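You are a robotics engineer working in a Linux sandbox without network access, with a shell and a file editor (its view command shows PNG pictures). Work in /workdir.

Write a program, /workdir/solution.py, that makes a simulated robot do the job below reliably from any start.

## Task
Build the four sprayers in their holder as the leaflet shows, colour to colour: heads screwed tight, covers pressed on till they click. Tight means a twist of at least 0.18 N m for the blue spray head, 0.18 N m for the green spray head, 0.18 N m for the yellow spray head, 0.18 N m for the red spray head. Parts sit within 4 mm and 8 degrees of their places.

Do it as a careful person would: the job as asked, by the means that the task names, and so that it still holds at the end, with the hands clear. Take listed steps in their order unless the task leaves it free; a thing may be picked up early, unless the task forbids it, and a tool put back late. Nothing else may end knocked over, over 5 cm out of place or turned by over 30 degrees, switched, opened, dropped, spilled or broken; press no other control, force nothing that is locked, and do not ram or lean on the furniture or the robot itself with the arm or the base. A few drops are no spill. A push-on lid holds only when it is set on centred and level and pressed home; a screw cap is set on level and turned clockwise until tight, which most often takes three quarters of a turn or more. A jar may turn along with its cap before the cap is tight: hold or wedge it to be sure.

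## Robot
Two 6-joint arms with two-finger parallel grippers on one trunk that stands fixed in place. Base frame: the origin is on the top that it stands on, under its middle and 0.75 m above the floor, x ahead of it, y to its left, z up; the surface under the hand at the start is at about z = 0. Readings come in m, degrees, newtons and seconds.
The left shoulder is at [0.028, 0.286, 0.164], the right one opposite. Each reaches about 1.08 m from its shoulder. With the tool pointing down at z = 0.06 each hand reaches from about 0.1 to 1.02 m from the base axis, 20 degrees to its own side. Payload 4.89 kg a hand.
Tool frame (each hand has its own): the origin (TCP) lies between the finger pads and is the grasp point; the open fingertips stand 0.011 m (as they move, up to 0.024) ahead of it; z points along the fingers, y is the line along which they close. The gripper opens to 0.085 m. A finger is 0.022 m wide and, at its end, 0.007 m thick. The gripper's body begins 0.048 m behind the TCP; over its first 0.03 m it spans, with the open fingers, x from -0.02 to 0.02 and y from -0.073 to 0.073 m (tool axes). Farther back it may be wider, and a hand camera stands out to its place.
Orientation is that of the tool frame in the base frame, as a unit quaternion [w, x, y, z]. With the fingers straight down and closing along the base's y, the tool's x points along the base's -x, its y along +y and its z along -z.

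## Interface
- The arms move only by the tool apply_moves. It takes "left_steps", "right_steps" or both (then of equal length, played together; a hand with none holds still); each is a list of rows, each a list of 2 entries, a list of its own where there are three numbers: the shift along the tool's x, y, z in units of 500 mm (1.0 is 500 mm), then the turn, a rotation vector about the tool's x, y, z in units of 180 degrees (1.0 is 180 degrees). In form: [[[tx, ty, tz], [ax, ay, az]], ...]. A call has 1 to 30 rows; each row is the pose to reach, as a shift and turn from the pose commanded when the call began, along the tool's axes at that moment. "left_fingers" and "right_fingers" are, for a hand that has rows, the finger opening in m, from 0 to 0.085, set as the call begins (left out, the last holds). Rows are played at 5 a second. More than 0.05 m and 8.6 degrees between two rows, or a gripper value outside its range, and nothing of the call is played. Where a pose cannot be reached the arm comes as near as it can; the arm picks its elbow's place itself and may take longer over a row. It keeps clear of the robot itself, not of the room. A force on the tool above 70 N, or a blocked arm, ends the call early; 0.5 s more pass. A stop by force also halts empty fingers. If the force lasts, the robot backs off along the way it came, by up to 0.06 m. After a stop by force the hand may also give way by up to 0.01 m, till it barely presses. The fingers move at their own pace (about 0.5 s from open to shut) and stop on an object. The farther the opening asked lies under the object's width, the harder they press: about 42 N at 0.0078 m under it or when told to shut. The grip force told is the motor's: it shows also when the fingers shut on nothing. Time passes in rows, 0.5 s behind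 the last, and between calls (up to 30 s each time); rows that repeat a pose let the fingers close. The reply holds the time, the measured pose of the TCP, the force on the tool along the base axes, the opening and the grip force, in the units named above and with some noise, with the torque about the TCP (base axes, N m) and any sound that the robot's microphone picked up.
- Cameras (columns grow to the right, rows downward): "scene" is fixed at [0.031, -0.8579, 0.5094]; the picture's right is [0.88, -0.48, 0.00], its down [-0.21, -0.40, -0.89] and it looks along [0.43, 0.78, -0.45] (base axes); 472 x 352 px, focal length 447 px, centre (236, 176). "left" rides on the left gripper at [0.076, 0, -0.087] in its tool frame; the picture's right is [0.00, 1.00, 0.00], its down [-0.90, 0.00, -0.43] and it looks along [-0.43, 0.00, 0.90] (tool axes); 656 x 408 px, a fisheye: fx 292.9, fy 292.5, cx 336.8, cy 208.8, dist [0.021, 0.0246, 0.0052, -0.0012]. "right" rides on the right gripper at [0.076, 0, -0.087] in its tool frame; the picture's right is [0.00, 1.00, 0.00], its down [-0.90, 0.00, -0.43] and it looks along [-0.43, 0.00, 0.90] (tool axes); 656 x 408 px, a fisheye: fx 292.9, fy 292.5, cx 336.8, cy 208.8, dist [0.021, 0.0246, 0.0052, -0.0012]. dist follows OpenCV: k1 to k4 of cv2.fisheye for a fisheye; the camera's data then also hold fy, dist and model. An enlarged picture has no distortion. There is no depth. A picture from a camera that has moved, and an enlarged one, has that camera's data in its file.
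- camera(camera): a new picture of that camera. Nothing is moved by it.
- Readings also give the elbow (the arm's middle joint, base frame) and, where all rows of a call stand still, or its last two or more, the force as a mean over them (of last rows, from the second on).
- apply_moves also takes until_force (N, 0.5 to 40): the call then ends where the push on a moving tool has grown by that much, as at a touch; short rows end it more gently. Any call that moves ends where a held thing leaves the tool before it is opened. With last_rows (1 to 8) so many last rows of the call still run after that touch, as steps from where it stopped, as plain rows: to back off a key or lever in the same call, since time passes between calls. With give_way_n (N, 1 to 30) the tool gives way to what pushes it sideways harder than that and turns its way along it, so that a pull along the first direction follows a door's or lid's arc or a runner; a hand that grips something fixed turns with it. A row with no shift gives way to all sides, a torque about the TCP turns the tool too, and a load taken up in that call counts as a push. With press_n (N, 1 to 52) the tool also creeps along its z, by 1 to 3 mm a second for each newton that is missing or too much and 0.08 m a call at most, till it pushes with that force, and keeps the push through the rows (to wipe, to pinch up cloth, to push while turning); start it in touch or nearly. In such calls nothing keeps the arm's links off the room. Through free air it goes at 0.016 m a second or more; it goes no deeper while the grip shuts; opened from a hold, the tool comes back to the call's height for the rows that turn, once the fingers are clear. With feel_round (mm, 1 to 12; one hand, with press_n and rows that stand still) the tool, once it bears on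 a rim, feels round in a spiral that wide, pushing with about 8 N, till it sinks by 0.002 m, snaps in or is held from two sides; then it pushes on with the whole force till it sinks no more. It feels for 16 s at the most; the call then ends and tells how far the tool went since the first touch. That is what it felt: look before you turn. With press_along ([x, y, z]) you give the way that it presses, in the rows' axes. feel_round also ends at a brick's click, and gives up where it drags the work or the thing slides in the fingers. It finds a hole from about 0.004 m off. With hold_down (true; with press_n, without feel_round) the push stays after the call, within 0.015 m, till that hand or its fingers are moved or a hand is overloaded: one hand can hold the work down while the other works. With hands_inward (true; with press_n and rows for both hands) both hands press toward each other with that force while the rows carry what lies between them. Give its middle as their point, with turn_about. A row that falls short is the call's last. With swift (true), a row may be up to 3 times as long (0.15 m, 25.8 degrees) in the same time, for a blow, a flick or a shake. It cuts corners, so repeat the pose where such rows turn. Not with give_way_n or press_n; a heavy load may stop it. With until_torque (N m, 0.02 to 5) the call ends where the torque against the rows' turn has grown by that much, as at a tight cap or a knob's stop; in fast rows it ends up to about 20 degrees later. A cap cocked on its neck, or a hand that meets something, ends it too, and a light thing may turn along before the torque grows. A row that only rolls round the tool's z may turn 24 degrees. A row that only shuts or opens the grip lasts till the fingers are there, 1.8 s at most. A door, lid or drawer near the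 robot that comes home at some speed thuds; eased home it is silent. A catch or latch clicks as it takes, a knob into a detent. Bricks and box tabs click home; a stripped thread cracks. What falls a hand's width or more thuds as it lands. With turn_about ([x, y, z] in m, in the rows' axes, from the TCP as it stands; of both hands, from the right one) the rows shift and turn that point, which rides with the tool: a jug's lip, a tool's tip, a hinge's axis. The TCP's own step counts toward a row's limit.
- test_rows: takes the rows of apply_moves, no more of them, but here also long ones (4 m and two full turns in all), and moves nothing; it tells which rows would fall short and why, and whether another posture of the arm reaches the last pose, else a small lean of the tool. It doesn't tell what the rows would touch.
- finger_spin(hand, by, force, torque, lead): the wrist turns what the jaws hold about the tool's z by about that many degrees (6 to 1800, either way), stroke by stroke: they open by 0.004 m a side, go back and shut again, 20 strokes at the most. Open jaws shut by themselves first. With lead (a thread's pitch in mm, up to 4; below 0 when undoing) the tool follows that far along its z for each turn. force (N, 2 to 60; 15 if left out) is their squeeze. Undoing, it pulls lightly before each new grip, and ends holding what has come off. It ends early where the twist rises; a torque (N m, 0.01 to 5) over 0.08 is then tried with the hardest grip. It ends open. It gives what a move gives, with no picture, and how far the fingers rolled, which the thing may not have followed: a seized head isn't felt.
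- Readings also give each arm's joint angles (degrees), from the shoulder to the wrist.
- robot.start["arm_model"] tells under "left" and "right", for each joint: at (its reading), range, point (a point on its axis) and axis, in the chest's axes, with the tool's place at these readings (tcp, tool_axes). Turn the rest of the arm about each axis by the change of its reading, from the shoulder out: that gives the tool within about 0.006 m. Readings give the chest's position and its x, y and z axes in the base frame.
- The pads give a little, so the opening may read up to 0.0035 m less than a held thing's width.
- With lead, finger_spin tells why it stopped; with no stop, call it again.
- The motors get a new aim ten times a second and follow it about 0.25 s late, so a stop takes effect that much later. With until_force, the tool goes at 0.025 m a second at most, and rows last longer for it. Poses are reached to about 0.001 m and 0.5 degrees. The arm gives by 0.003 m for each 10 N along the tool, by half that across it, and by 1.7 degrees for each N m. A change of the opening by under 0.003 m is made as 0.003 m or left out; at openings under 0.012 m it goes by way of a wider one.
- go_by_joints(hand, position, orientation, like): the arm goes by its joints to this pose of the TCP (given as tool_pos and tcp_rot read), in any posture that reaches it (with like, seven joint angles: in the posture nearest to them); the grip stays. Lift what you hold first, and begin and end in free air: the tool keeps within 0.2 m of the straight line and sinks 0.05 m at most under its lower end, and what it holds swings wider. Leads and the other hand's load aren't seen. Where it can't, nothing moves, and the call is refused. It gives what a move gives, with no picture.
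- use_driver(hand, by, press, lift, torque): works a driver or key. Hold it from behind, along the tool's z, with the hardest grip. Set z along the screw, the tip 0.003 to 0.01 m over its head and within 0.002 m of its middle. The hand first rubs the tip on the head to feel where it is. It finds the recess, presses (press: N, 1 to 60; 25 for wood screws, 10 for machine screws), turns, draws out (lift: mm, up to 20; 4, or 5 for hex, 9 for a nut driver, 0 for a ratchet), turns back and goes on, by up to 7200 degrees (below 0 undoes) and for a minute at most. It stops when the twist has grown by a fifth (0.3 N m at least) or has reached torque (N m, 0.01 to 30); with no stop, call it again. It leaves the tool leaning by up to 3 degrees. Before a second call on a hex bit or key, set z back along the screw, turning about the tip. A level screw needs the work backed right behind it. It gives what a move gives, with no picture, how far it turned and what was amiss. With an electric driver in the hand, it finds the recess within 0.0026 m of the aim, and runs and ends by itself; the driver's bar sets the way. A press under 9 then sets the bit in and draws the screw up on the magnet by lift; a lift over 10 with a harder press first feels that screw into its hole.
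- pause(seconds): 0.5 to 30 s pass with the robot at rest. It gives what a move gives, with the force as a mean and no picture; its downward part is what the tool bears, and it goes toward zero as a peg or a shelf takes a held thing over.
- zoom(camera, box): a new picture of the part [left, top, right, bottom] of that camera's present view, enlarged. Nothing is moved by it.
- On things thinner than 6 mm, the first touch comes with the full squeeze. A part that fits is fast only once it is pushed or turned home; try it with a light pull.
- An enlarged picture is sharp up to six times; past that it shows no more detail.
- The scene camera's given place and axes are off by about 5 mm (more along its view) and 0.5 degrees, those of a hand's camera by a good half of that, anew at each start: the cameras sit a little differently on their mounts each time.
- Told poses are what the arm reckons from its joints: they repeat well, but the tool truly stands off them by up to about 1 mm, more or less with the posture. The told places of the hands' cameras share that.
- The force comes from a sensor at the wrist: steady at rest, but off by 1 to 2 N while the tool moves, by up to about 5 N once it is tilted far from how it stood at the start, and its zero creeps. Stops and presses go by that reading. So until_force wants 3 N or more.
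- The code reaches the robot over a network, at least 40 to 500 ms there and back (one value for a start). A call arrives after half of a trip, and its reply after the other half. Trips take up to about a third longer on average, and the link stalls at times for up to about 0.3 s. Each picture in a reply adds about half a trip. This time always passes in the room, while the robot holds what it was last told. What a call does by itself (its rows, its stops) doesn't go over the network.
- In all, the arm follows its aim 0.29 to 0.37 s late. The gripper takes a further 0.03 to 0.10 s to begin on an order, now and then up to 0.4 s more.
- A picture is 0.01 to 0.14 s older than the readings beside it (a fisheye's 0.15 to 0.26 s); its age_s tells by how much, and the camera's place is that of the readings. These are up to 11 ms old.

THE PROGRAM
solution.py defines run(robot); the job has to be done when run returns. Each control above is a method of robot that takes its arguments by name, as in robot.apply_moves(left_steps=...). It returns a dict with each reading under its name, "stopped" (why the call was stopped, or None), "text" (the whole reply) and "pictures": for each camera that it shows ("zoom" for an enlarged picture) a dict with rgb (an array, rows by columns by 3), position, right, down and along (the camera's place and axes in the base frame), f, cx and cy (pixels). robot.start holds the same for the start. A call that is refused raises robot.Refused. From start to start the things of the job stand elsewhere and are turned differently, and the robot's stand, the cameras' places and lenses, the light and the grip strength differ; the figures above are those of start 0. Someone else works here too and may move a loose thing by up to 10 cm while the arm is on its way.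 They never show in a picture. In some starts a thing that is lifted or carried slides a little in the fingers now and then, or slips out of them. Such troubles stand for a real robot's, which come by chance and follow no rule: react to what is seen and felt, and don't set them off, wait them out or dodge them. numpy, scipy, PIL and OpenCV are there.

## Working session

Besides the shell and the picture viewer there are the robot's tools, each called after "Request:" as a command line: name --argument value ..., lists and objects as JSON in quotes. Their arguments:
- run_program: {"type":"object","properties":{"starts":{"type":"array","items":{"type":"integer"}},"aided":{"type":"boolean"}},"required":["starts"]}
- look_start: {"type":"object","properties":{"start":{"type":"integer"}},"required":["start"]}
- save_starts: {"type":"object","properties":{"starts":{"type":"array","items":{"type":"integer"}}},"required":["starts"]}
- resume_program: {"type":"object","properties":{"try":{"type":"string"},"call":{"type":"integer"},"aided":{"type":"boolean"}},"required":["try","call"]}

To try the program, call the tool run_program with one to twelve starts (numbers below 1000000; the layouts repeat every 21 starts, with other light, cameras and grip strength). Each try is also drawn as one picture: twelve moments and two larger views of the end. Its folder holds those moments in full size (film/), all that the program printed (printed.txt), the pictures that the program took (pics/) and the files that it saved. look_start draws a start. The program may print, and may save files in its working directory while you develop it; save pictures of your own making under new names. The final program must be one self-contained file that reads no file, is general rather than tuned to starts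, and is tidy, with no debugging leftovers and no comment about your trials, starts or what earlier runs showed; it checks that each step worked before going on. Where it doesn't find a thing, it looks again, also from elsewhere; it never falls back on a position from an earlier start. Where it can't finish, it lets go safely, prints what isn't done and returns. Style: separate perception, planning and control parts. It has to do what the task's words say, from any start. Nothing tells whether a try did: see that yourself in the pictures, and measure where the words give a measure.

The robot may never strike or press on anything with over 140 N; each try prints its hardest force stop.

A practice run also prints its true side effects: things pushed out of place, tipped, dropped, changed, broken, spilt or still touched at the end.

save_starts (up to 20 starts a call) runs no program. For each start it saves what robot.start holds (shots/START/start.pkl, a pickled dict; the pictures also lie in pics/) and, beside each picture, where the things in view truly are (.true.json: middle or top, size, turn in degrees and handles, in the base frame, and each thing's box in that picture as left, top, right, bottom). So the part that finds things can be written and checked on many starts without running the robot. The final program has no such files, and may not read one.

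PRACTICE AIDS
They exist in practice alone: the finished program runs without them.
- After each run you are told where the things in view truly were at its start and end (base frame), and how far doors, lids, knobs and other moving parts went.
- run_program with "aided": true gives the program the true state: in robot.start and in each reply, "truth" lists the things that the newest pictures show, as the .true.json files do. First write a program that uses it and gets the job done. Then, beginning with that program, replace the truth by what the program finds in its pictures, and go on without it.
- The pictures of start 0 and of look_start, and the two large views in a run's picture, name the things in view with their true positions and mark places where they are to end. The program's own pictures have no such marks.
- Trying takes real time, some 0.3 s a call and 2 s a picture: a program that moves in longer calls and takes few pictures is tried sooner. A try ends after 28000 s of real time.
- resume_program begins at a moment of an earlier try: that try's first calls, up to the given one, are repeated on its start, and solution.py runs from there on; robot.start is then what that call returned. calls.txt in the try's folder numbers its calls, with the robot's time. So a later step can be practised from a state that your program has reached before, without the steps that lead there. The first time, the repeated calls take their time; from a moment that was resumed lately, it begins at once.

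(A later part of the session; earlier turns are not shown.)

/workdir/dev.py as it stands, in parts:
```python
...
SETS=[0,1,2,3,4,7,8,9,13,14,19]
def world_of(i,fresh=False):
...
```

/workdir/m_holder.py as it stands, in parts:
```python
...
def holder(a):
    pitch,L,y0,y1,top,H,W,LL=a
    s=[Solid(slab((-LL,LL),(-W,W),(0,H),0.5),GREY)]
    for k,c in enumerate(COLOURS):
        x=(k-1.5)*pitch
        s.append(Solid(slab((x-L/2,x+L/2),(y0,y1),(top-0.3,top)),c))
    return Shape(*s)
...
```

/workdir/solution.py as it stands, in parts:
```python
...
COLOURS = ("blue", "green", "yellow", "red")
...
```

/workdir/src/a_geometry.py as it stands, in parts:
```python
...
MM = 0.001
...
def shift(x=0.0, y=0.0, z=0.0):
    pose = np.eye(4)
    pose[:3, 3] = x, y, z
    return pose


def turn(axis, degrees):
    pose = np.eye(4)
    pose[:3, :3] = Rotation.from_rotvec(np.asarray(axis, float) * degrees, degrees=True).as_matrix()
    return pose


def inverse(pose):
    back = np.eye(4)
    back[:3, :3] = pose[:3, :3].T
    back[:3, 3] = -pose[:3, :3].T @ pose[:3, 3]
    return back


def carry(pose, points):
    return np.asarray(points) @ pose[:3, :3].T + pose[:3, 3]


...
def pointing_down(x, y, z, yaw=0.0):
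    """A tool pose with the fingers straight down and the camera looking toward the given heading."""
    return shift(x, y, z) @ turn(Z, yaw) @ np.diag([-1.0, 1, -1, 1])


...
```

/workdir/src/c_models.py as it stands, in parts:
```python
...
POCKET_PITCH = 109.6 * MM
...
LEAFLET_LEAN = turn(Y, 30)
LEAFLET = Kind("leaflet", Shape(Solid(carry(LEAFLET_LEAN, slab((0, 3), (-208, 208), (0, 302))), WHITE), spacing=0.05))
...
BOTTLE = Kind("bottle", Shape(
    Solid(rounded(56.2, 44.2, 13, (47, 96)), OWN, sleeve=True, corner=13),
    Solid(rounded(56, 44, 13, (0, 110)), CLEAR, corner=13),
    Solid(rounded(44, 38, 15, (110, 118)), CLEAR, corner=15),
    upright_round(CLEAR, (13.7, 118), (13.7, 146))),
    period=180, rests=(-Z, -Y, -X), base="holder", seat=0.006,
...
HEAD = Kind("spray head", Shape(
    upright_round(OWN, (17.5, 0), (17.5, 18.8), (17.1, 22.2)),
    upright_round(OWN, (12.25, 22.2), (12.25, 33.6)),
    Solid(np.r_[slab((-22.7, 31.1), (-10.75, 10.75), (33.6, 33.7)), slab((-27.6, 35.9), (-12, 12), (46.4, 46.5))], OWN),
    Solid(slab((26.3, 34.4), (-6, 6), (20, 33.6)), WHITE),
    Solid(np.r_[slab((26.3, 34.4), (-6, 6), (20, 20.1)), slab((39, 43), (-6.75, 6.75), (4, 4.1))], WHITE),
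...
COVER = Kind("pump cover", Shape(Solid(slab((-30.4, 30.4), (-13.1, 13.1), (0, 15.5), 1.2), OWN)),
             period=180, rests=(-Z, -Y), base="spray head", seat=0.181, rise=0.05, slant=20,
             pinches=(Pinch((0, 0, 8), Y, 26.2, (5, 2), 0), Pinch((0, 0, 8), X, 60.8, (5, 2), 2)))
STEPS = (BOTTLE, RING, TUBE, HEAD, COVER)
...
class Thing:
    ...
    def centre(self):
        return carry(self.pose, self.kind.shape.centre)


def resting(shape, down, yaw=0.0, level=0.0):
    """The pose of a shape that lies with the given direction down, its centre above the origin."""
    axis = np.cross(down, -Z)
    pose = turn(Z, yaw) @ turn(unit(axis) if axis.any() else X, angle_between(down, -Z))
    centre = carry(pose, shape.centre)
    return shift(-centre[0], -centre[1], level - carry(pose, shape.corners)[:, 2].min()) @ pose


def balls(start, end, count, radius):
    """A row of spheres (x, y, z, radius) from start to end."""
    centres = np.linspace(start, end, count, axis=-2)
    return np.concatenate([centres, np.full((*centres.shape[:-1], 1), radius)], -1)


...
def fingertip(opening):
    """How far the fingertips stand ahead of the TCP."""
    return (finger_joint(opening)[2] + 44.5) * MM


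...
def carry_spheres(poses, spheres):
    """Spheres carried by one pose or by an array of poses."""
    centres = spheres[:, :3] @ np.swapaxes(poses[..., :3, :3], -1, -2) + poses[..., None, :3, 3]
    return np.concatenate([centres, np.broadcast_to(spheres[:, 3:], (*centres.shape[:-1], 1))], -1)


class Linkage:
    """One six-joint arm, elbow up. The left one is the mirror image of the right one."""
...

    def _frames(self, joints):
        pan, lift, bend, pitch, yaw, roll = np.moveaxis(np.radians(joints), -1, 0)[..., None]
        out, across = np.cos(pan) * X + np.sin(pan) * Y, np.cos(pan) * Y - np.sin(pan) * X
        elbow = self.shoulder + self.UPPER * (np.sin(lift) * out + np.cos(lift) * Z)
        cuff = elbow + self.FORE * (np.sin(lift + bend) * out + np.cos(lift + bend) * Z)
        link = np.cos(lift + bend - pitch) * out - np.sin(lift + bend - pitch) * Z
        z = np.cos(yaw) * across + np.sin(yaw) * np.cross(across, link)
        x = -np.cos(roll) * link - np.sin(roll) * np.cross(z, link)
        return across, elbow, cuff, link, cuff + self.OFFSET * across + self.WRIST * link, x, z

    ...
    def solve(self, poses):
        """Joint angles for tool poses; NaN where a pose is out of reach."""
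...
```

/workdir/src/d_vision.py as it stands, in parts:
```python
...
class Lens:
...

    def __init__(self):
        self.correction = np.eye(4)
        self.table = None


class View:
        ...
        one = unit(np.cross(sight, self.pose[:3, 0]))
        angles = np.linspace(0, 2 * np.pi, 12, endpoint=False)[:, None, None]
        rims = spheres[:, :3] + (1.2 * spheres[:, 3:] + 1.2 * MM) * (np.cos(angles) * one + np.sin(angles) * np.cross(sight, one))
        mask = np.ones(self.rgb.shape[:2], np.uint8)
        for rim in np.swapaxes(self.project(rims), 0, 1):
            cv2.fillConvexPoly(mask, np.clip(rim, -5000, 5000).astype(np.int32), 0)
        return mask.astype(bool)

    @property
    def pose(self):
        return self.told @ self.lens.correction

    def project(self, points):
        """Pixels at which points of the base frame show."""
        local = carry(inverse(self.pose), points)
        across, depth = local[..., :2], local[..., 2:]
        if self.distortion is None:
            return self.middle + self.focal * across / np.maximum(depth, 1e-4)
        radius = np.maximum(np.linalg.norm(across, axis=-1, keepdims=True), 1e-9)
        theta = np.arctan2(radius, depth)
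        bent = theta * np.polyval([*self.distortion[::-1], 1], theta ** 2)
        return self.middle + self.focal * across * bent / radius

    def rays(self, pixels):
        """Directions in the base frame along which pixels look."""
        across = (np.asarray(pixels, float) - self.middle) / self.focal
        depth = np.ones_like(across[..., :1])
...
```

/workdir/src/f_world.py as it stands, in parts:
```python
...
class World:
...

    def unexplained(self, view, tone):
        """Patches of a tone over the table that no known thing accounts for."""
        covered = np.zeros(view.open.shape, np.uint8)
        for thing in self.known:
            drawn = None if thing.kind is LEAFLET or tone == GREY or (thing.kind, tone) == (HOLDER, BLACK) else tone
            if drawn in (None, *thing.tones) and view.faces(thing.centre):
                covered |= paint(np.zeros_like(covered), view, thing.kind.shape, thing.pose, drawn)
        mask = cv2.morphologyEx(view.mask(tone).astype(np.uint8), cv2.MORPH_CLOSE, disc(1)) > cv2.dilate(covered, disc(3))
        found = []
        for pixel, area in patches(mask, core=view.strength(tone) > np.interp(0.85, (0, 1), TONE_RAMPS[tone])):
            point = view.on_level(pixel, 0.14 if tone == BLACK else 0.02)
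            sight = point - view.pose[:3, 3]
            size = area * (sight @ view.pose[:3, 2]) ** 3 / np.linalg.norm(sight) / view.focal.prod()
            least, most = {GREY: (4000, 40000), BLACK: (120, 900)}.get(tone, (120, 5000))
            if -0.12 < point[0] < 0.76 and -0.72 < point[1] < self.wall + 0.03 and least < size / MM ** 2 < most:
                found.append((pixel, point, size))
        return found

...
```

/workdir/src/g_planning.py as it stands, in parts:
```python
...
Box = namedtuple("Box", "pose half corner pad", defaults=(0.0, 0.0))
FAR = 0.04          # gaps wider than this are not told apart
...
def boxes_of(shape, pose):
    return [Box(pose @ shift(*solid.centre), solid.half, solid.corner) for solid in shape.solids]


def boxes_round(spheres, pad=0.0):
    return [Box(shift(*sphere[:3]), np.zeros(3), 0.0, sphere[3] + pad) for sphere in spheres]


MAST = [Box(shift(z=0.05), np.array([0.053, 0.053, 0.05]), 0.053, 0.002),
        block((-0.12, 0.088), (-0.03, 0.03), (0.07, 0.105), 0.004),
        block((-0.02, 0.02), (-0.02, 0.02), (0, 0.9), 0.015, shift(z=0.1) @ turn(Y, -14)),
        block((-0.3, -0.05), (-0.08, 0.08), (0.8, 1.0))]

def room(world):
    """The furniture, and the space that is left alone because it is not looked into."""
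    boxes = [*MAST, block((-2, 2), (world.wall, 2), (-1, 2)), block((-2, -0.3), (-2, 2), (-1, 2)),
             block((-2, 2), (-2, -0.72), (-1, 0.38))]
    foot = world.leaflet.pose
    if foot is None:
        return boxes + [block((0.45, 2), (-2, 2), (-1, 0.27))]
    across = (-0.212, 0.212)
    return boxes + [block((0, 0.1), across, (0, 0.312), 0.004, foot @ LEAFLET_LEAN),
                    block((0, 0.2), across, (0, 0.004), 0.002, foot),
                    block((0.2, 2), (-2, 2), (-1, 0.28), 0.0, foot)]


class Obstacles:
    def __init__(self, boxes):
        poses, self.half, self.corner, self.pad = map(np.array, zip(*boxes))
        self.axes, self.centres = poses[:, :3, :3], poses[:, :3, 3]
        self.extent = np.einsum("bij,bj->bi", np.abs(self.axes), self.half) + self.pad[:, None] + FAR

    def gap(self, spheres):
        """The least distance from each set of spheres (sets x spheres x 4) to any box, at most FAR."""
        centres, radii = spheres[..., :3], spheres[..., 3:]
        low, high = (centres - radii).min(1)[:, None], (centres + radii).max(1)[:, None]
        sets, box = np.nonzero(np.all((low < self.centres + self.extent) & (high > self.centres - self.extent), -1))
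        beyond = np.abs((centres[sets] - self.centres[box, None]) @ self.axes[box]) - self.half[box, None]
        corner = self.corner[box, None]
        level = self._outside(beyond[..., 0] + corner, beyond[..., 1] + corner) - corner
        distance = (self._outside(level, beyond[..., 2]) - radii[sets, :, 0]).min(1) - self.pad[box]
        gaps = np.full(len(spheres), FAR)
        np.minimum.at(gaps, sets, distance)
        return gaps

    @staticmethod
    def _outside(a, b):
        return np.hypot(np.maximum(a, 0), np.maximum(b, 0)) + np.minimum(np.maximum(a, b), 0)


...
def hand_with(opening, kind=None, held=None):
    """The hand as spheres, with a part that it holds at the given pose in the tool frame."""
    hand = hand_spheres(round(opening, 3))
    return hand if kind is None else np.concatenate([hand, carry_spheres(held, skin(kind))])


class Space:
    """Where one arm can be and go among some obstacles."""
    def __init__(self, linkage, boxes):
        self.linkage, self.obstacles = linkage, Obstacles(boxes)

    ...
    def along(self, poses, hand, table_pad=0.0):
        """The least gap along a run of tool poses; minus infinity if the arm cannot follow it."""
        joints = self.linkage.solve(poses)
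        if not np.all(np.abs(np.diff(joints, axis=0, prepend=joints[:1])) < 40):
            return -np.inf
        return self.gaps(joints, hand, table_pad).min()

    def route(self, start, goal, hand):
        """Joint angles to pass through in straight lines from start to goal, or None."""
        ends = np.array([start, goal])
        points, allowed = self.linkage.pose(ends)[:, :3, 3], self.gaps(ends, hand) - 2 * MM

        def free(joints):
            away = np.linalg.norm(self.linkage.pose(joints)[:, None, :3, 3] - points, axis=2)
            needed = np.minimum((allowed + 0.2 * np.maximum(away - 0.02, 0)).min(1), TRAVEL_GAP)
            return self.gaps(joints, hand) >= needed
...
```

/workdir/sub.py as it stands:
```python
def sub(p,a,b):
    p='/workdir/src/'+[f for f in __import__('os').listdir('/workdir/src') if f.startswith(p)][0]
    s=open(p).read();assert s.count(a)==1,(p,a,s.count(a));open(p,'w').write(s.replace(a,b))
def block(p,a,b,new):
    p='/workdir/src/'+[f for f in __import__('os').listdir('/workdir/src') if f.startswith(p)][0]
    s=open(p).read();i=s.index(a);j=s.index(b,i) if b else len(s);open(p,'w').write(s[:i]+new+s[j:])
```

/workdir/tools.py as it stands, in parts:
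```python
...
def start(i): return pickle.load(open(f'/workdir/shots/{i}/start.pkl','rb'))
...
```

View /workdir/tmp/a.png

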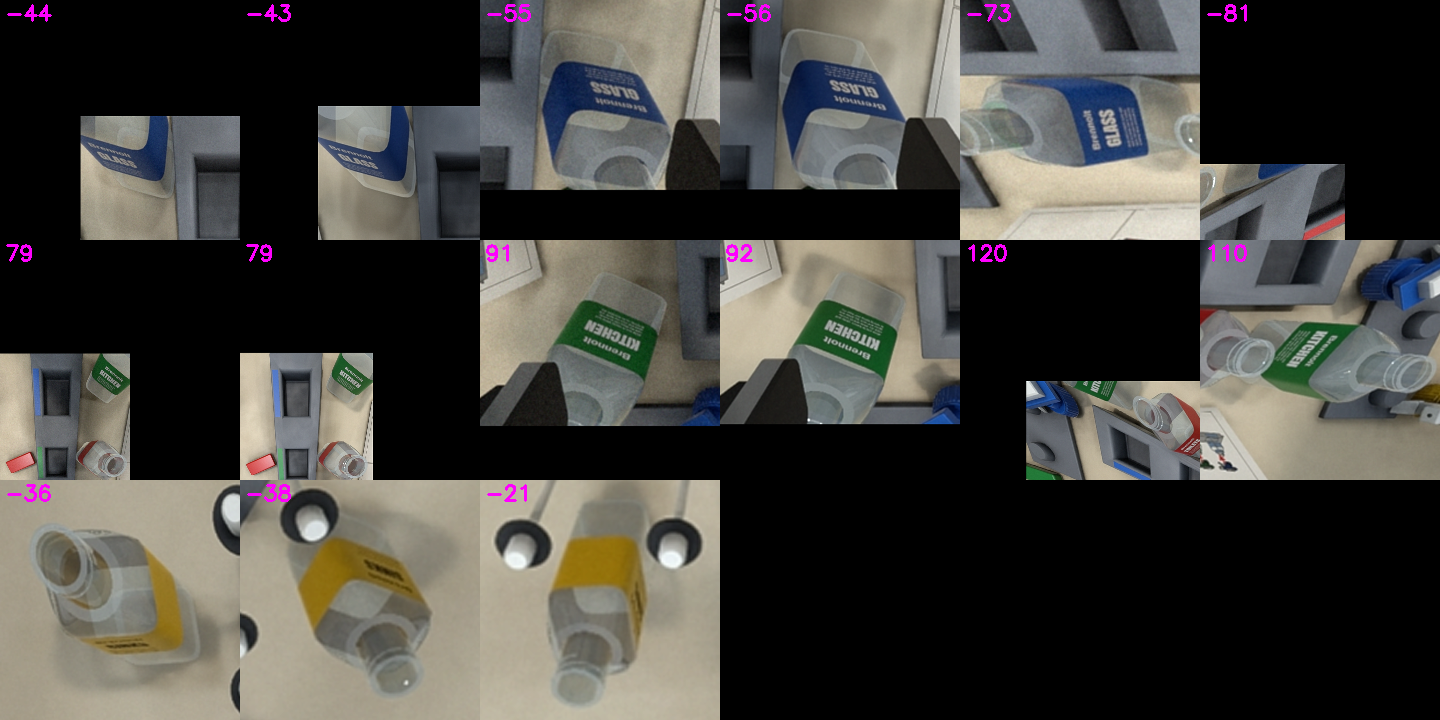

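```bash
cd /workdir && python - <<'E'
from sub import *
block('g','def room(world)','class Obstacles','''def room(world):
    """The furniture, and the space that is left alone because it is not looked into."""
    boxes = [*MAST, *world.fixtures, block((-2, 2), (world.wall, 2), (-1, 2)), block((-2, -0.3), (-2, 2), (-1, 2)),
             block((-2, 2), (-2, -0.72), (-1, 0.38))]
    foot = world.leaflet.pose
    if foot is None:
        return boxes + [block((0.45, 2), (-2, 2), (-1, 0.27))]
    across = (-0.212, 0.212)
    return boxes + [block((0, 0.1), across, (0, 0.312), 0.004, foot @ LEAFLET_LEAN),
                    block((0, 0.2), across, (0, 0.004), 0.002, foot),
                    block((0.2, 2), (-2, 2), (-1, 0.28), 0.0, foot)]


def scenery(world, without=()):
    """Everything that an arm has to keep clear of, but for the other arm and the given things."""
    return room(world) + [box for thing in world.known if thing.kind is not LEAFLET and thing not in without
                          for box in boxes_of(thing.kind.shape, thing.pose)]


''')
sub('f','''    def __init__(self):
        self.holder,''','''    def __init__(self, fixtures=()):
        self.fixtures = fixtures
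        self.holder,''')
sub('g','''    def route(self, start, goal, hand):''','''    def reach(self, pose, way, hand, gap=4 * MM):
        """How much of a straight way (base axes) the hand can go from a pose, as the pose where it then is."""
        poses = np.array([shift(*way * share) @ pose for share in np.linspace(0, 1, int(np.linalg.norm(way) / 0.015) + 2)])
        joints = self.linkage.solve(poses)
        free = np.logical_and.accumulate(np.all(np.abs(np.diff(joints, axis=0, prepend=joints[:1])) < 15, axis=1))
        gaps = self.gaps(joints[free], hand)
        return poses[max(np.logical_and.accumulate(gaps >= min(gap, gaps[:1].sum() - MM)).sum() - 1, 0)]

    def route(self, start, goal, hand):''')
open('/workdir/src/g_transfer.py','w').write('''

Grip = namedtuple("Grip", "tool width cost")   # tool: the TCP's pose in the part's axes
Pick = namedtuple("Pick", "cost opening")
Transfer = namedtuple("Transfer", "cost linkage part grip opening goal release")

LEAST_GAP = 1.2 * MM
LIFT = 0.065


@lru_cache(maxsize=None)
def grips(kind):
    """All the ways in which the hand fits round a part."""
    found = []
    for pinch in kind.pinches:
        width = pinch.width * MM
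        upright = shift(*np.multiply(pinch.point, MM)) @ pointing_down(0, 0, 0, np.degrees(np.arctan2(-pinch.axis[0], pinch.axis[1])))
        for spin, tilt, (rank, depth) in itertools.product(range(0, 360, 180 if kind.period else 15), range(-165, 181, 15),
                                                           enumerate(pinch.depths)):
            tool = upright @ turn(Z, spin) @ turn(Y, tilt) @ shift(z=depth * MM - fingertip(width))
            found.append(Grip(tool, width, pinch.cost + 0.7 * rank + abs(tilt) / 18))
    part = Obstacles(boxes_of(kind.shape, np.eye(4)))
    return [grip for grip in found if part.gap(carry_spheres(grip.tool, hand_with(grip.width + 3 * MM))[None])[0] > -0.3 * MM]


def slant_of(poses):
    """How far tool poses lean from straight down."""
    return np.degrees(np.arccos(np.clip(-poses[..., 2, 2], -1, 1)))


def tightness(gap):
    return np.inf if gap < LEAST_GAP else 4 * max(1 - gap / 0.01, 0) ** 1.5


def run_of(pose, way):
    return np.array([shift(*way * share) @ pose for share in (0, 0.1, 0.25, 0.45, 0.7, 1)])


def standoff(kind, tool):
    """How far a tool must draw back from a grip for its fingertips to be clear of the part."""
    return fingertip(0) + 0.012 - carry(inverse(tool), kind.shape.corners)[:, 2].min()


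def widest_opening(space, pose, way, width):
    """The best opening with which the empty hand comes to a grip or leaves it."""
    choices = [Pick(np.inf, 0.085)]
    for cost, room_ in ((0, 0.02), (0.7, 0.013), (2, 0.007)):
        opening = min(width + room_, 0.085)
        if cost < min(choices).cost:
            choices.append(Pick(cost + tightness(space.along(run_of(pose, way), hand_with(opening), -FAR)), opening))
    return min(choices)


def pick_cost(space, part, grip):
    """What it costs to take a part with a grip, and with which opening."""
    pose, hand = part.pose @ grip.tool, hand_with(grip.width)
    spheres = carry_spheres(pose, hand)
    if (spheres[:, 2] - spheres[:, 3]).min() < 1.5 * MM:
        return Pick(np.inf, 0.085)
    coming = widest_opening(space, pose, -pose[:3, 2] * standoff(part.kind, grip.tool), grip.width)
    if np.isinf(coming.cost):
        return coming
    return Pick(coming.cost + 0.3 * tightness(space.along(run_of(pose, LIFT * Z), hand, -FAR)), coming.opening)


def place_cost(space, pose, width, rise):
    """What it costs to set a part down with the tool at a pose, and how wide the fingers then open."""
    hand = hand_with(width)
    spheres = carry_spheres(pose, hand)
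    if (spheres[:, 2] - spheres[:, 3]).min() < 1.5 * MM:
        return Pick(np.inf, 0.085)
    coming = 0.3 * tightness(space.along(run_of(pose, rise * Z), hand, -FAR))
    if np.isinf(coming):
        return Pick(np.inf, 0.085)
    leaving = widest_opening(space, pose, LIFT * Z, width)
    return Pick(coming + leaving.cost, leaving.opening)


def winding_room(linkage, joints):
    """How far the wrist can still roll clockwise, as seen from above."""
    return linkage.HIGH[5] - 4 - joints[..., 5] * linkage.mirror[1]


def plan_transfer(world, linkages, part, goals, fitting, without=()):
    """The cheapest way to bring a part to one of some goals with one grip, or None."""
    kind, goals, best = part.kind, np.array(goals), None
    usable = [grip for grip in grips(kind) if slant_of(part.pose @ grip.tool) < 62]
    tools = np.array([grip.tool for grip in usable]).reshape(-1, 4, 4)
    for linkage in linkages:
        columns = [other.column for other in linkages if other is not linkage]
        space = Space(linkage, scenery(world, (part, *without)) + boxes_round(columns))
        starts, ends = part.pose @ tools, goals @ tools[:, None]
        first, last = linkage.solve(starts)[:, None], linkage.solve(ends)
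        costs = (np.array([grip.cost for grip in usable]) + slant_of(starts) / 25)[:, None] + slant_of(ends) / 25
        costs += np.abs(first[..., 5] - last[..., 5]) / 250 + linkage.strain(first) + linkage.strain(last)
        costs[slant_of(ends) > (kind.slant if fitting else 62)] = np.nan
        if fitting and kind is HEAD:
            costs += np.where(winding_room(linkage, last) < 60, 4, 0)
        picks, places = {}, {}
        for k, goal in zip(*np.unravel_index(np.argsort(costs, None), costs.shape)):
            limit = best.cost if best else np.inf
            if not costs[k, goal] < limit:
                break
            if k not in picks:
                picks[k] = pick_cost(space, part, usable[k])
            if costs[k, goal] + picks[k].cost >= limit:
                continue
            key = (ends[k, goal].round(3) + 0.0).tobytes(), usable[k].width
            if key not in places:
                places[key] = place_cost(space, ends[k, goal], usable[k].width, kind.rise if fitting else LIFT)
            total = costs[k, goal] + picks[k].cost + places[key].cost
            if total < limit:
                best = Transfer(total, linkage, part, usable[k], picks[k].opening, goals[goal], places[key].opening)
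    return best


def twins(kind, pose):
    """The poses in which a kind looks as it does at the given one."""
    return [pose @ turn(Z, angle) for angle in np.arange(0, 360, kind.period or 15)]


def free_spots(world, part, count=5):
    """Places on the table, best first, that leave room round a part for the hand."""
    grid = np.stack(np.meshgrid(np.arange(0.14, 0.62, 0.02), np.arange(-0.5, 0.5, 0.02)), -1).reshape(-1, 2)
    reach = part.kind.shape.radius if part.kind is not BOTTLE else 0.04
    columns = balls(np.c_[grid, 0.01 + 0 * grid[:, 0]], np.c_[grid, 0.13 + 0 * grid[:, 0]], 4, reach + 0.015)
    gaps = Obstacles(scenery(world, (part,))).gap(columns)
    scores = np.where(gaps > 0, gaps - 0.06 * np.linalg.norm(grid - [0.3, 0], axis=1), -np.inf)
    spots = []
    while len(spots) < count and np.isfinite(scores.max()):
        spots.append(grid[scores.argmax()])
        scores[np.linalg.norm(grid - spots[-1], axis=1) < 0.1] = -np.inf
    return spots


def plan_set_down(world, linkages, part):
    """The way to lay a part on a free spot, as nearly upright as one grip allows, or None."""
    spots = free_spots(world, part)
    for down in sorted(part.kind.rests[:3], key=lambda down: down[2]) if spots else ():
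        goals = [shift(*spot) @ resting(part.kind.shape, down, yaw) for spot in spots for yaw in range(0, 360, 30)]
        if transfer := plan_transfer(world, linkages, part, goals, fitting=False):
            return transfer
    return None


def plan_clearing(world, linkages, part):
    """The way to move aside a loose neighbour that keeps the hand from a part, or None."""
    near = [other for other in world.parts if other is not part and other.pose is not None and not other.fitted
            and np.linalg.norm(other.centre - part.centre) < 0.16]
    for other in sorted(near, key=lambda other: np.linalg.norm(other.centre - part.centre)):
        if plan_transfer(world, linkages, part, [part.pose], fitting=False, without=(other,)):
            if transfer := plan_set_down(world, linkages, other):
                return transfer
    return None
''')
sub('c','''    def _frames(self, joints):''','''    @property
    def column(self):
        """The part of the arm that never moves, as a sphere."""
        return np.r_[self.shoulder * self.mirror, 0.085]

    def strain(self, joints):
        """A cost that grows where the arm is folded, stretched or near the end of a joint's travel."""
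        margin = np.minimum(joints - self.LOW, self.HIGH - joints)
        return (np.maximum(1 - margin / [15, 20, 30, 20, 25, 15], 0) ** 2).sum(-1) * 2

    def _frames(self, joints):''')
sub('f','''    def unexplained(self, view, tone):''','''    def part(self, kind, colour):
        return next((part for part in self.parts if part.kind is kind and part.colour == colour), None)

    def seat(self, kind, colour):
        """The pose in which a part of a kind ends on the sprayer of a colour."""
        if kind is COVER:
            return self.part(HEAD, colour).pose @ shift(4.05 * MM, 0, COVER.seat - HEAD.seat)
        return self.holder.pose @ shift((COLOURS.index(colour) - 1.5) * POCKET_PITCH, 0, kind.seat)

    def unexplained(self, view, tone):''')
E
mv src/g_planning.py src/g1_planning.py; mv src/g_transfer.py src/g2_transfer.py
python - <<'E'
import pickle
s=pickle.load(open('/workdir/shots/0/start.pkl','rb'));print(s.keys());print(s['arm_model']['left']['point'][0],{k:v for k,v in s['pictures']['scene'].items() if k!='rgb'})
E
cat > pl.py <<'E'
from dev import *
from tools import start
from multiprocessing import Pool
def one(i):
    w,_=world_of(i);st=start(i);L=[Linkage(s,st) for s in('right','left')];out=[f'== {i}']
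    w.fixtures=[Box(shift(*l.column[:2],0.02),np.array([0.078,0.078,0.02]),0.078) for l in L]
    for kind in STEPS:
        row=[]
        for c in COLOURS[::-1]:
            p=w.part(kind,c) or w.part(kind,'');seat=w.seat(kind,c)
            for n in range(4):
                t=time.process_time();T=plan_transfer(w,L,p,twins(kind,seat@turn(Z,-90) if kind is HEAD else seat),True);tag=''
                if T is None: T=plan_set_down(w,L,p);tag='DOWN'
                if T is None: T=plan_clearing(w,L,p);tag='CLEAR'
                if T is None: row.append(f'NONE({p.centre.round(2)})');break
                row.append(f'{tag}{T.linkage.side[0]} {T.cost:.1f} s{slant_of(T.part.pose@T.grip.tool):.0f} +{(T.opening-T.grip.width)*1000:.0f} ({time.process_time()-t:.1f}s)')
                T.part.pose=T.goal
                if not tag: break
            p.pose=seat;p.fitted=True;p.colour=c
        out.append('  '+kind.name[-5:]+' '+' | '.join(row))
    return '\n'.join(out)
if __name__=='__main__':
    with Pool(2) as p:
        for r in p.imap(one,[int(a) for a in sys.argv[1:]] or SETS): print(r,flush=True)
E
export OMP_NUM_THREADS=1 OPENBLAS_NUM_THREADS=1; time python pl.py
```

```text
dict_keys(['stopped', 'text', 'time_s', 'left_tool_pos', 'left_tcp_rot', 'left_force', 'left_ft_torque', 'left_gripper_width', 'left_grasp_force', 'left_joint angles', 'left_elbow', 'right_tool_pos', 'right_tcp_rot', 'right_force', 'right_ft_torque', 'right_gripper_width', 'right_grasp_force', 'right_joint angles', 'right_elbow', 'chest position', 'chest axes', 'pictures', 'arm_model'])
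[0.06, 0.42, 0.0] {'position': array([ 0.031 , -0.8579,  0.5094]), 'right': array([ 0.8792, -0.4764,  0.    ]), 'down': array([-0.2148, -0.3965, -0.8926]), 'along': array([ 0.4252,  0.7848, -0.4509]), 'f': 447.1, 'cx': 236.0, 'cy': 176.0, 'age_s': 0.032}
== 0
  ottle l 0.1 s0 +20 (0.1s) | l 2.2 s15 +20 (0.1s) | l 0.2 s0 +20 (0.0s) | r 0.3 s0 +20 (0.0s)
   ring l 2.5 s0 +20 (2.0s) | l 0.8 s0 +20 (0.6s) | l 0.9 s0 +20 (0.6s) | l 0.7 s0 +20 (0.2s)
   tube l 0.4 s0 +20 (0.6s) | r 0.4 s0 +20 (0.1s) | r 0.5 s0 +20 (0.1s) | l 0.5 s0 +20 (0.2s)
   head r 0.9 s0 +20 (0.0s) | l 0.5 s0 +20 (0.0s) | r 0.5 s0 +20 (0.0s) | r 0.5 s0 +20 (0.0s)
  cover l 3.4 s15 +20 (0.2s) | l 0.8 s0 +20 (0.0s) | r 3.8 s0 +20 (0.1s) | DOWNl 5.6 s15 +20 (0.3s) | l 0.5 s0 +20 (0.0s)
== 1
  ottle l 0.2 s0 +20 (0.1s) | r 0.2 s0 +20 (0.0s) | l 0.3 s0 +20 (0.0s) | l 0.2 s0 +20 (0.0s)
   ring r 2.8 s0 +20 (0.3s) | l 0.7 s0 +20 (0.2s) | l 0.7 s0 +20 (0.2s) | l 3.4 s15 +20 (0.6s)
   tube l 0.4 s0 +20 (0.7s) | r 0.4 s0 +20 (0.1s) | l 0.5 s0 +20 (0.2s) | r 0.5 s0 +20 (0.1s)
   head r 0.6 s0 +20 (0.0s) | l 0.9 s0 +20 (0.0s) | r 0.9 s0 +20 (0.0s) | r 0.5 s0 +20 (0.0s)
  cover l 0.7 s0 +20 (0.0s) | r 0.6 s0 +20 (0.0s) | DOWNl 4.8 s15 +20 (0.3s) | l 0.6 s0 +20 (0.0s) | r 3.4 s15 +20 (0.2s)
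== 2
  ottle l 0.2 s0 +20 (0.0s) | r 1.6 s0 +20 (0.0s) | l 0.1 s0 +20 (0.0s) | r 0.0 s0 +20 (0.0s)
   ring l 0.8 s0 +20 (0.5s) | l 0.7 s0 +20 (0.2s) | l 1.1 s0 +20 (0.7s) | r 1.0 s0 +20 (0.6s)
   tube r 0.5 s0 +20 (0.1s) | l 0.4 s0 +20 (0.5s) | r 0.5 s0 +20 (0.1s) | l 0.5 s0 +20 (0.2s)
   head r 5.2 s0 +7 (0.0s) | l 0.4 s0 +20 (0.0s) | r 0.6 s0 +20 (0.0s) | r 0.4 s0 +20 (0.0s)
  cover DOWNr 4.7 s15 +20 (0.2s) | r 0.6 s0 +20 (0.0s) | r 2.3 s0 +13 (0.1s) | r 3.2 s15 +20 (0.0s) | r 0.8 s0 +20 (0.0s)
== 3
  ottle l 0.1 s0 +20 (0.0s) | l 1.0 s0 +20 (0.0s) | l 0.9 s0 +20 (0.0s) | r 0.3 s0 +20 (0.0s)
   ring r 3.9 s15 +20 (1.3s) | l 3.3 s0 +20 (1.4s) | r 0.7 s0 +20 (0.2s) | l 0.8 s0 +20 (0.3s)
   tube l 0.4 s0 +20 (0.3s) | l 0.4 s0 +20 (0.5s) | l 0.4 s0 +20 (0.2s) | l 0.4 s0 +20 (0.2s)
   head DOWNr 2.0 s15 +20 (0.1s) | l 2.9 s0 +20 (0.0s) | r 0.4 s0 +20 (0.0s) | r 3.2 s0 +20 (0.0s) | r 0.6 s0 +20 (0.0s)
  cover l 6.4 s15 +13 (0.1s) | l 0.5 s0 +20 (0.1s) | DOWNr 4.8 s30 +20 (0.3s) | r 0.8 s0 +20 (0.0s) | r 0.6 s0 +20 (0.0s)
== 4
  ottle l 1.2 s0 +20 (0.0s) | r 1.1 s0 +20 (0.0s) | l 0.0 s0 +20 (0.0s) | r 0.2 s0 +20 (0.0s)
   ring l 0.7 s0 +20 (0.3s) | l 0.7 s0 +20 (0.3s) | l 0.7 s0 +20 (0.3s) | r 5.9 s15 +20 (1.7s)
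   tube l 0.4 s0 +20 (0.5s) | r 0.4 s0 +20 (0.2s) | l 0.4 s0 +20 (0.3s) | l 0.4 s0 +20 (0.3s)
   head r 0.4 s0 +20 (0.0s) | l 1.0 s0 +20 (0.0s) | DOWNr 9.8 s10 +7 (0.1s) | DOWNr 9.8 s10 +7 (0.1s) | DOWNr 9.8 s10 +7 (0.1s) | DOWNr 9.8 s10 +7 (0.1s) | l 4.6 s0 +7 (0.0s)
  cover l 3.3 s15 +20 (0.1s) | l 0.6 s0 +20 (0.0s) | r 3.3 s15 +20 (0.3s) | r 0.7 s0 +20 (0.1s)
== 7
  ottle l 0.1 s0 +20 (0.0s) | r 0.3 s0 +20 (0.0s) | r 0.0 s0 +20 (0.0s) | r 0.0 s0 +20 (0.0s)
   ring l 3.6 s15 +20 (1.6s) | l 3.6 s15 +20 (1.5s) | l 0.7 s0 +20 (0.3s) | l 0.8 s0 +20 (0.3s)
   tube l 0.4 s0 +20 (0.3s) | l 0.4 s0 +20 (0.2s) | l 0.4 s0 +20 (0.2s) | l 0.4 s0 +20 (0.2s)
   head l 2.0 s0 +20 (0.0s) | l 4.1 s0 +20 (0.1s) | r 1.3 s18 +20 (0.0s) | r 0.6 s0 +20 (0.0s)
  cover r 4.5 s15 +20 (0.1s) | DOWNr 5.4 s15 +20 (0.1s) | r 0.6 s0 +20 (0.0s) | r 0.8 s0 +20 (0.0s) | DOWNr 6.3 s15 +20 (0.3s) | r 0.8 s0 +20 (0.0s)
== 8
  ottle l 0.8 s0 +20 (0.0s) | r 2.8 s0 +20 (0.2s) | r 0.3 s0 +20 (0.0s) | r 0.3 s0 +20 (0.0s)
   ring l 0.7 s0 +20 (0.3s) | l 0.7 s0 +20 (0.3s) | l 0.7 s0 +20 (0.2s) | l 1.0 s0 +20 (0.4s)
   tube l 0.4 s0 +20 (0.5s) | r 0.4 s0 +20 (0.2s) | l 0.4 s0 +20 (0.2s) | l 0.4 s0 +20 (0.2s)
   head l 0.6 s0 +20 (0.0s) | r 1.8 s16 +20 (0.0s) | DOWNr 12.3 s20 +7 (0.1s) | DOWNr 10.2 s5 +7 (0.1s) | DOWNr 10.2 s5 +7 (0.1s) | DOWNr 10.2 s5 +7 (0.1s) | l 0.4 s0 +20 (0.0s)
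  cover r 0.6 s0 +20 (0.0s) | r 0.8 s0 +20 (0.0s) | l 0.8 s0 +20 (0.0s) | r 0.6 s0 +20 (0.0s)
== 9
  ottle l 0.1 s0 +20 (0.0s) | r 0.4 s0 +20 (0.0s) | l 0.2 s0 +20 (0.0s) | l 0.1 s0 +20 (0.0s)
   ring r 2.5 s0 +20 (0.4s) | l 0.7 s0 +20 (0.3s) | l 0.7 s0 +20 (0.3s) | l 0.7 s0 +20 (0.5s)
   tube l 0.4 s0 +20 (0.5s) | r 0.5 s0 +20 (0.1s) | l 0.5 s0 +20 (0.2s) | r 0.4 s0 +20 (0.1s)
   head l 0.4 s0 +20 (0.0s) | r 0.9 s0 +20 (0.0s) | r 0.6 s0 +20 (0.0s) | r 0.6 s0 +20 (0.0s)
  cover l 3.2 s15 +20 (0.1s) | DOWNr 4.8 s15 +20 (0.2s) | r 0.7 s0 +20 (0.0s) | r 0.4 s0 +20 (0.0s) | r 0.5 s0 +20 (0.0s)
== 13
  ottle r 0.3 s0 +20 (0.0s) | l 0.3 s0 +20 (0.0s) | l 1.7 s0 +20 (0.0s) | r 0.2 s0 +20 (0.0s)
   ring l 0.7 s0 +20 (0.3s) | r 0.7 s0 +20 (0.2s) | l 3.4 s15 +20 (0.6s) | r 3.8 s15 +20 (1.6s)
   tube l 0.4 s0 +20 (0.5s) | r 0.4 s0 +20 (0.2s) | l 0.4 s0 +20 (0.2s) | r 0.5 s0 +20 (0.2s)
   head r 0.7 s0 +20 (0.0s) | l 0.6 s0 +20 (0.0s) | l 0.4 s0 +20 (0.0s) | l 0.6 s0 +20 (0.0s)
  cover r 0.7 s0 +20 (0.0s) | r 0.7 s0 +20 (0.0s) | r 0.5 s0 +20 (0.0s) | r 6.3 s0 +20 (0.1s)
== 14
  ottle l 0.1 s0 +20 (0.0s) | l 0.2 s0 +20 (0.0s) | r 0.1 s0 +20 (0.0s) | r 0.1 s0 +20 (0.0s)
   ring l 3.6 s15 +20 (1.6s) | l 8.1 s30 +20 (1.0s) | r 4.7 s15 +20 (0.4s) | l 0.7 s0 +20 (0.3s)
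   tube l 0.4 s0 +20 (0.5s) | r 0.4 s0 +20 (0.1s) | r 0.5 s0 +20 (0.1s) | l 0.5 s0 +20 (0.2s)
   head r 0.4 s0 +20 (0.0s) | r 0.4 s0 +20 (0.0s) | r 0.9 s0 +20 (0.0s) | r 0.3 s0 +20 (0.0s)
  cover l 0.7 s0 +20 (0.0s) | l 0.6 s1 +20 (0.0s) | r 0.9 s0 +20 (0.0s) | r 0.6 s0 +20 (0.0s)
== 19
  ottle l 0.4 s0 +20 (0.0s) | r 0.2 s0 +20 (0.0s) | r 0.0 s0 +20 (0.0s) | r 0.2 s0 +20 (0.0s)
   ring l 0.7 s0 +20 (0.2s) | r 2.8 s0 +20 (1.1s) | r 0.7 s0 +20 (0.1s) | r 1.2 s0 +20 (0.7s)
   tube l 0.4 s0 +20 (0.3s) | r 0.4 s0 +20 (0.3s) | r 0.4 s0 +20 (0.2s) | r 0.4 s0 +20 (0.2s)
   head r 2.1 s13 +20 (0.0s) | l 1.0 s6 +20 (0.0s) | r 0.5 s0 +20 (0.0s) | l 1.5 s4 +20 (0.0s)
  cover r 0.8 s0 +20 (0.0s) | r 0.5 s0 +20 (0.0s) | l 0.5 s0 +20 (0.0s) | NONE([0.17 0.56 0.01])
real	0m24.162s
user	0m46.226s
sys	0m0.233s
```

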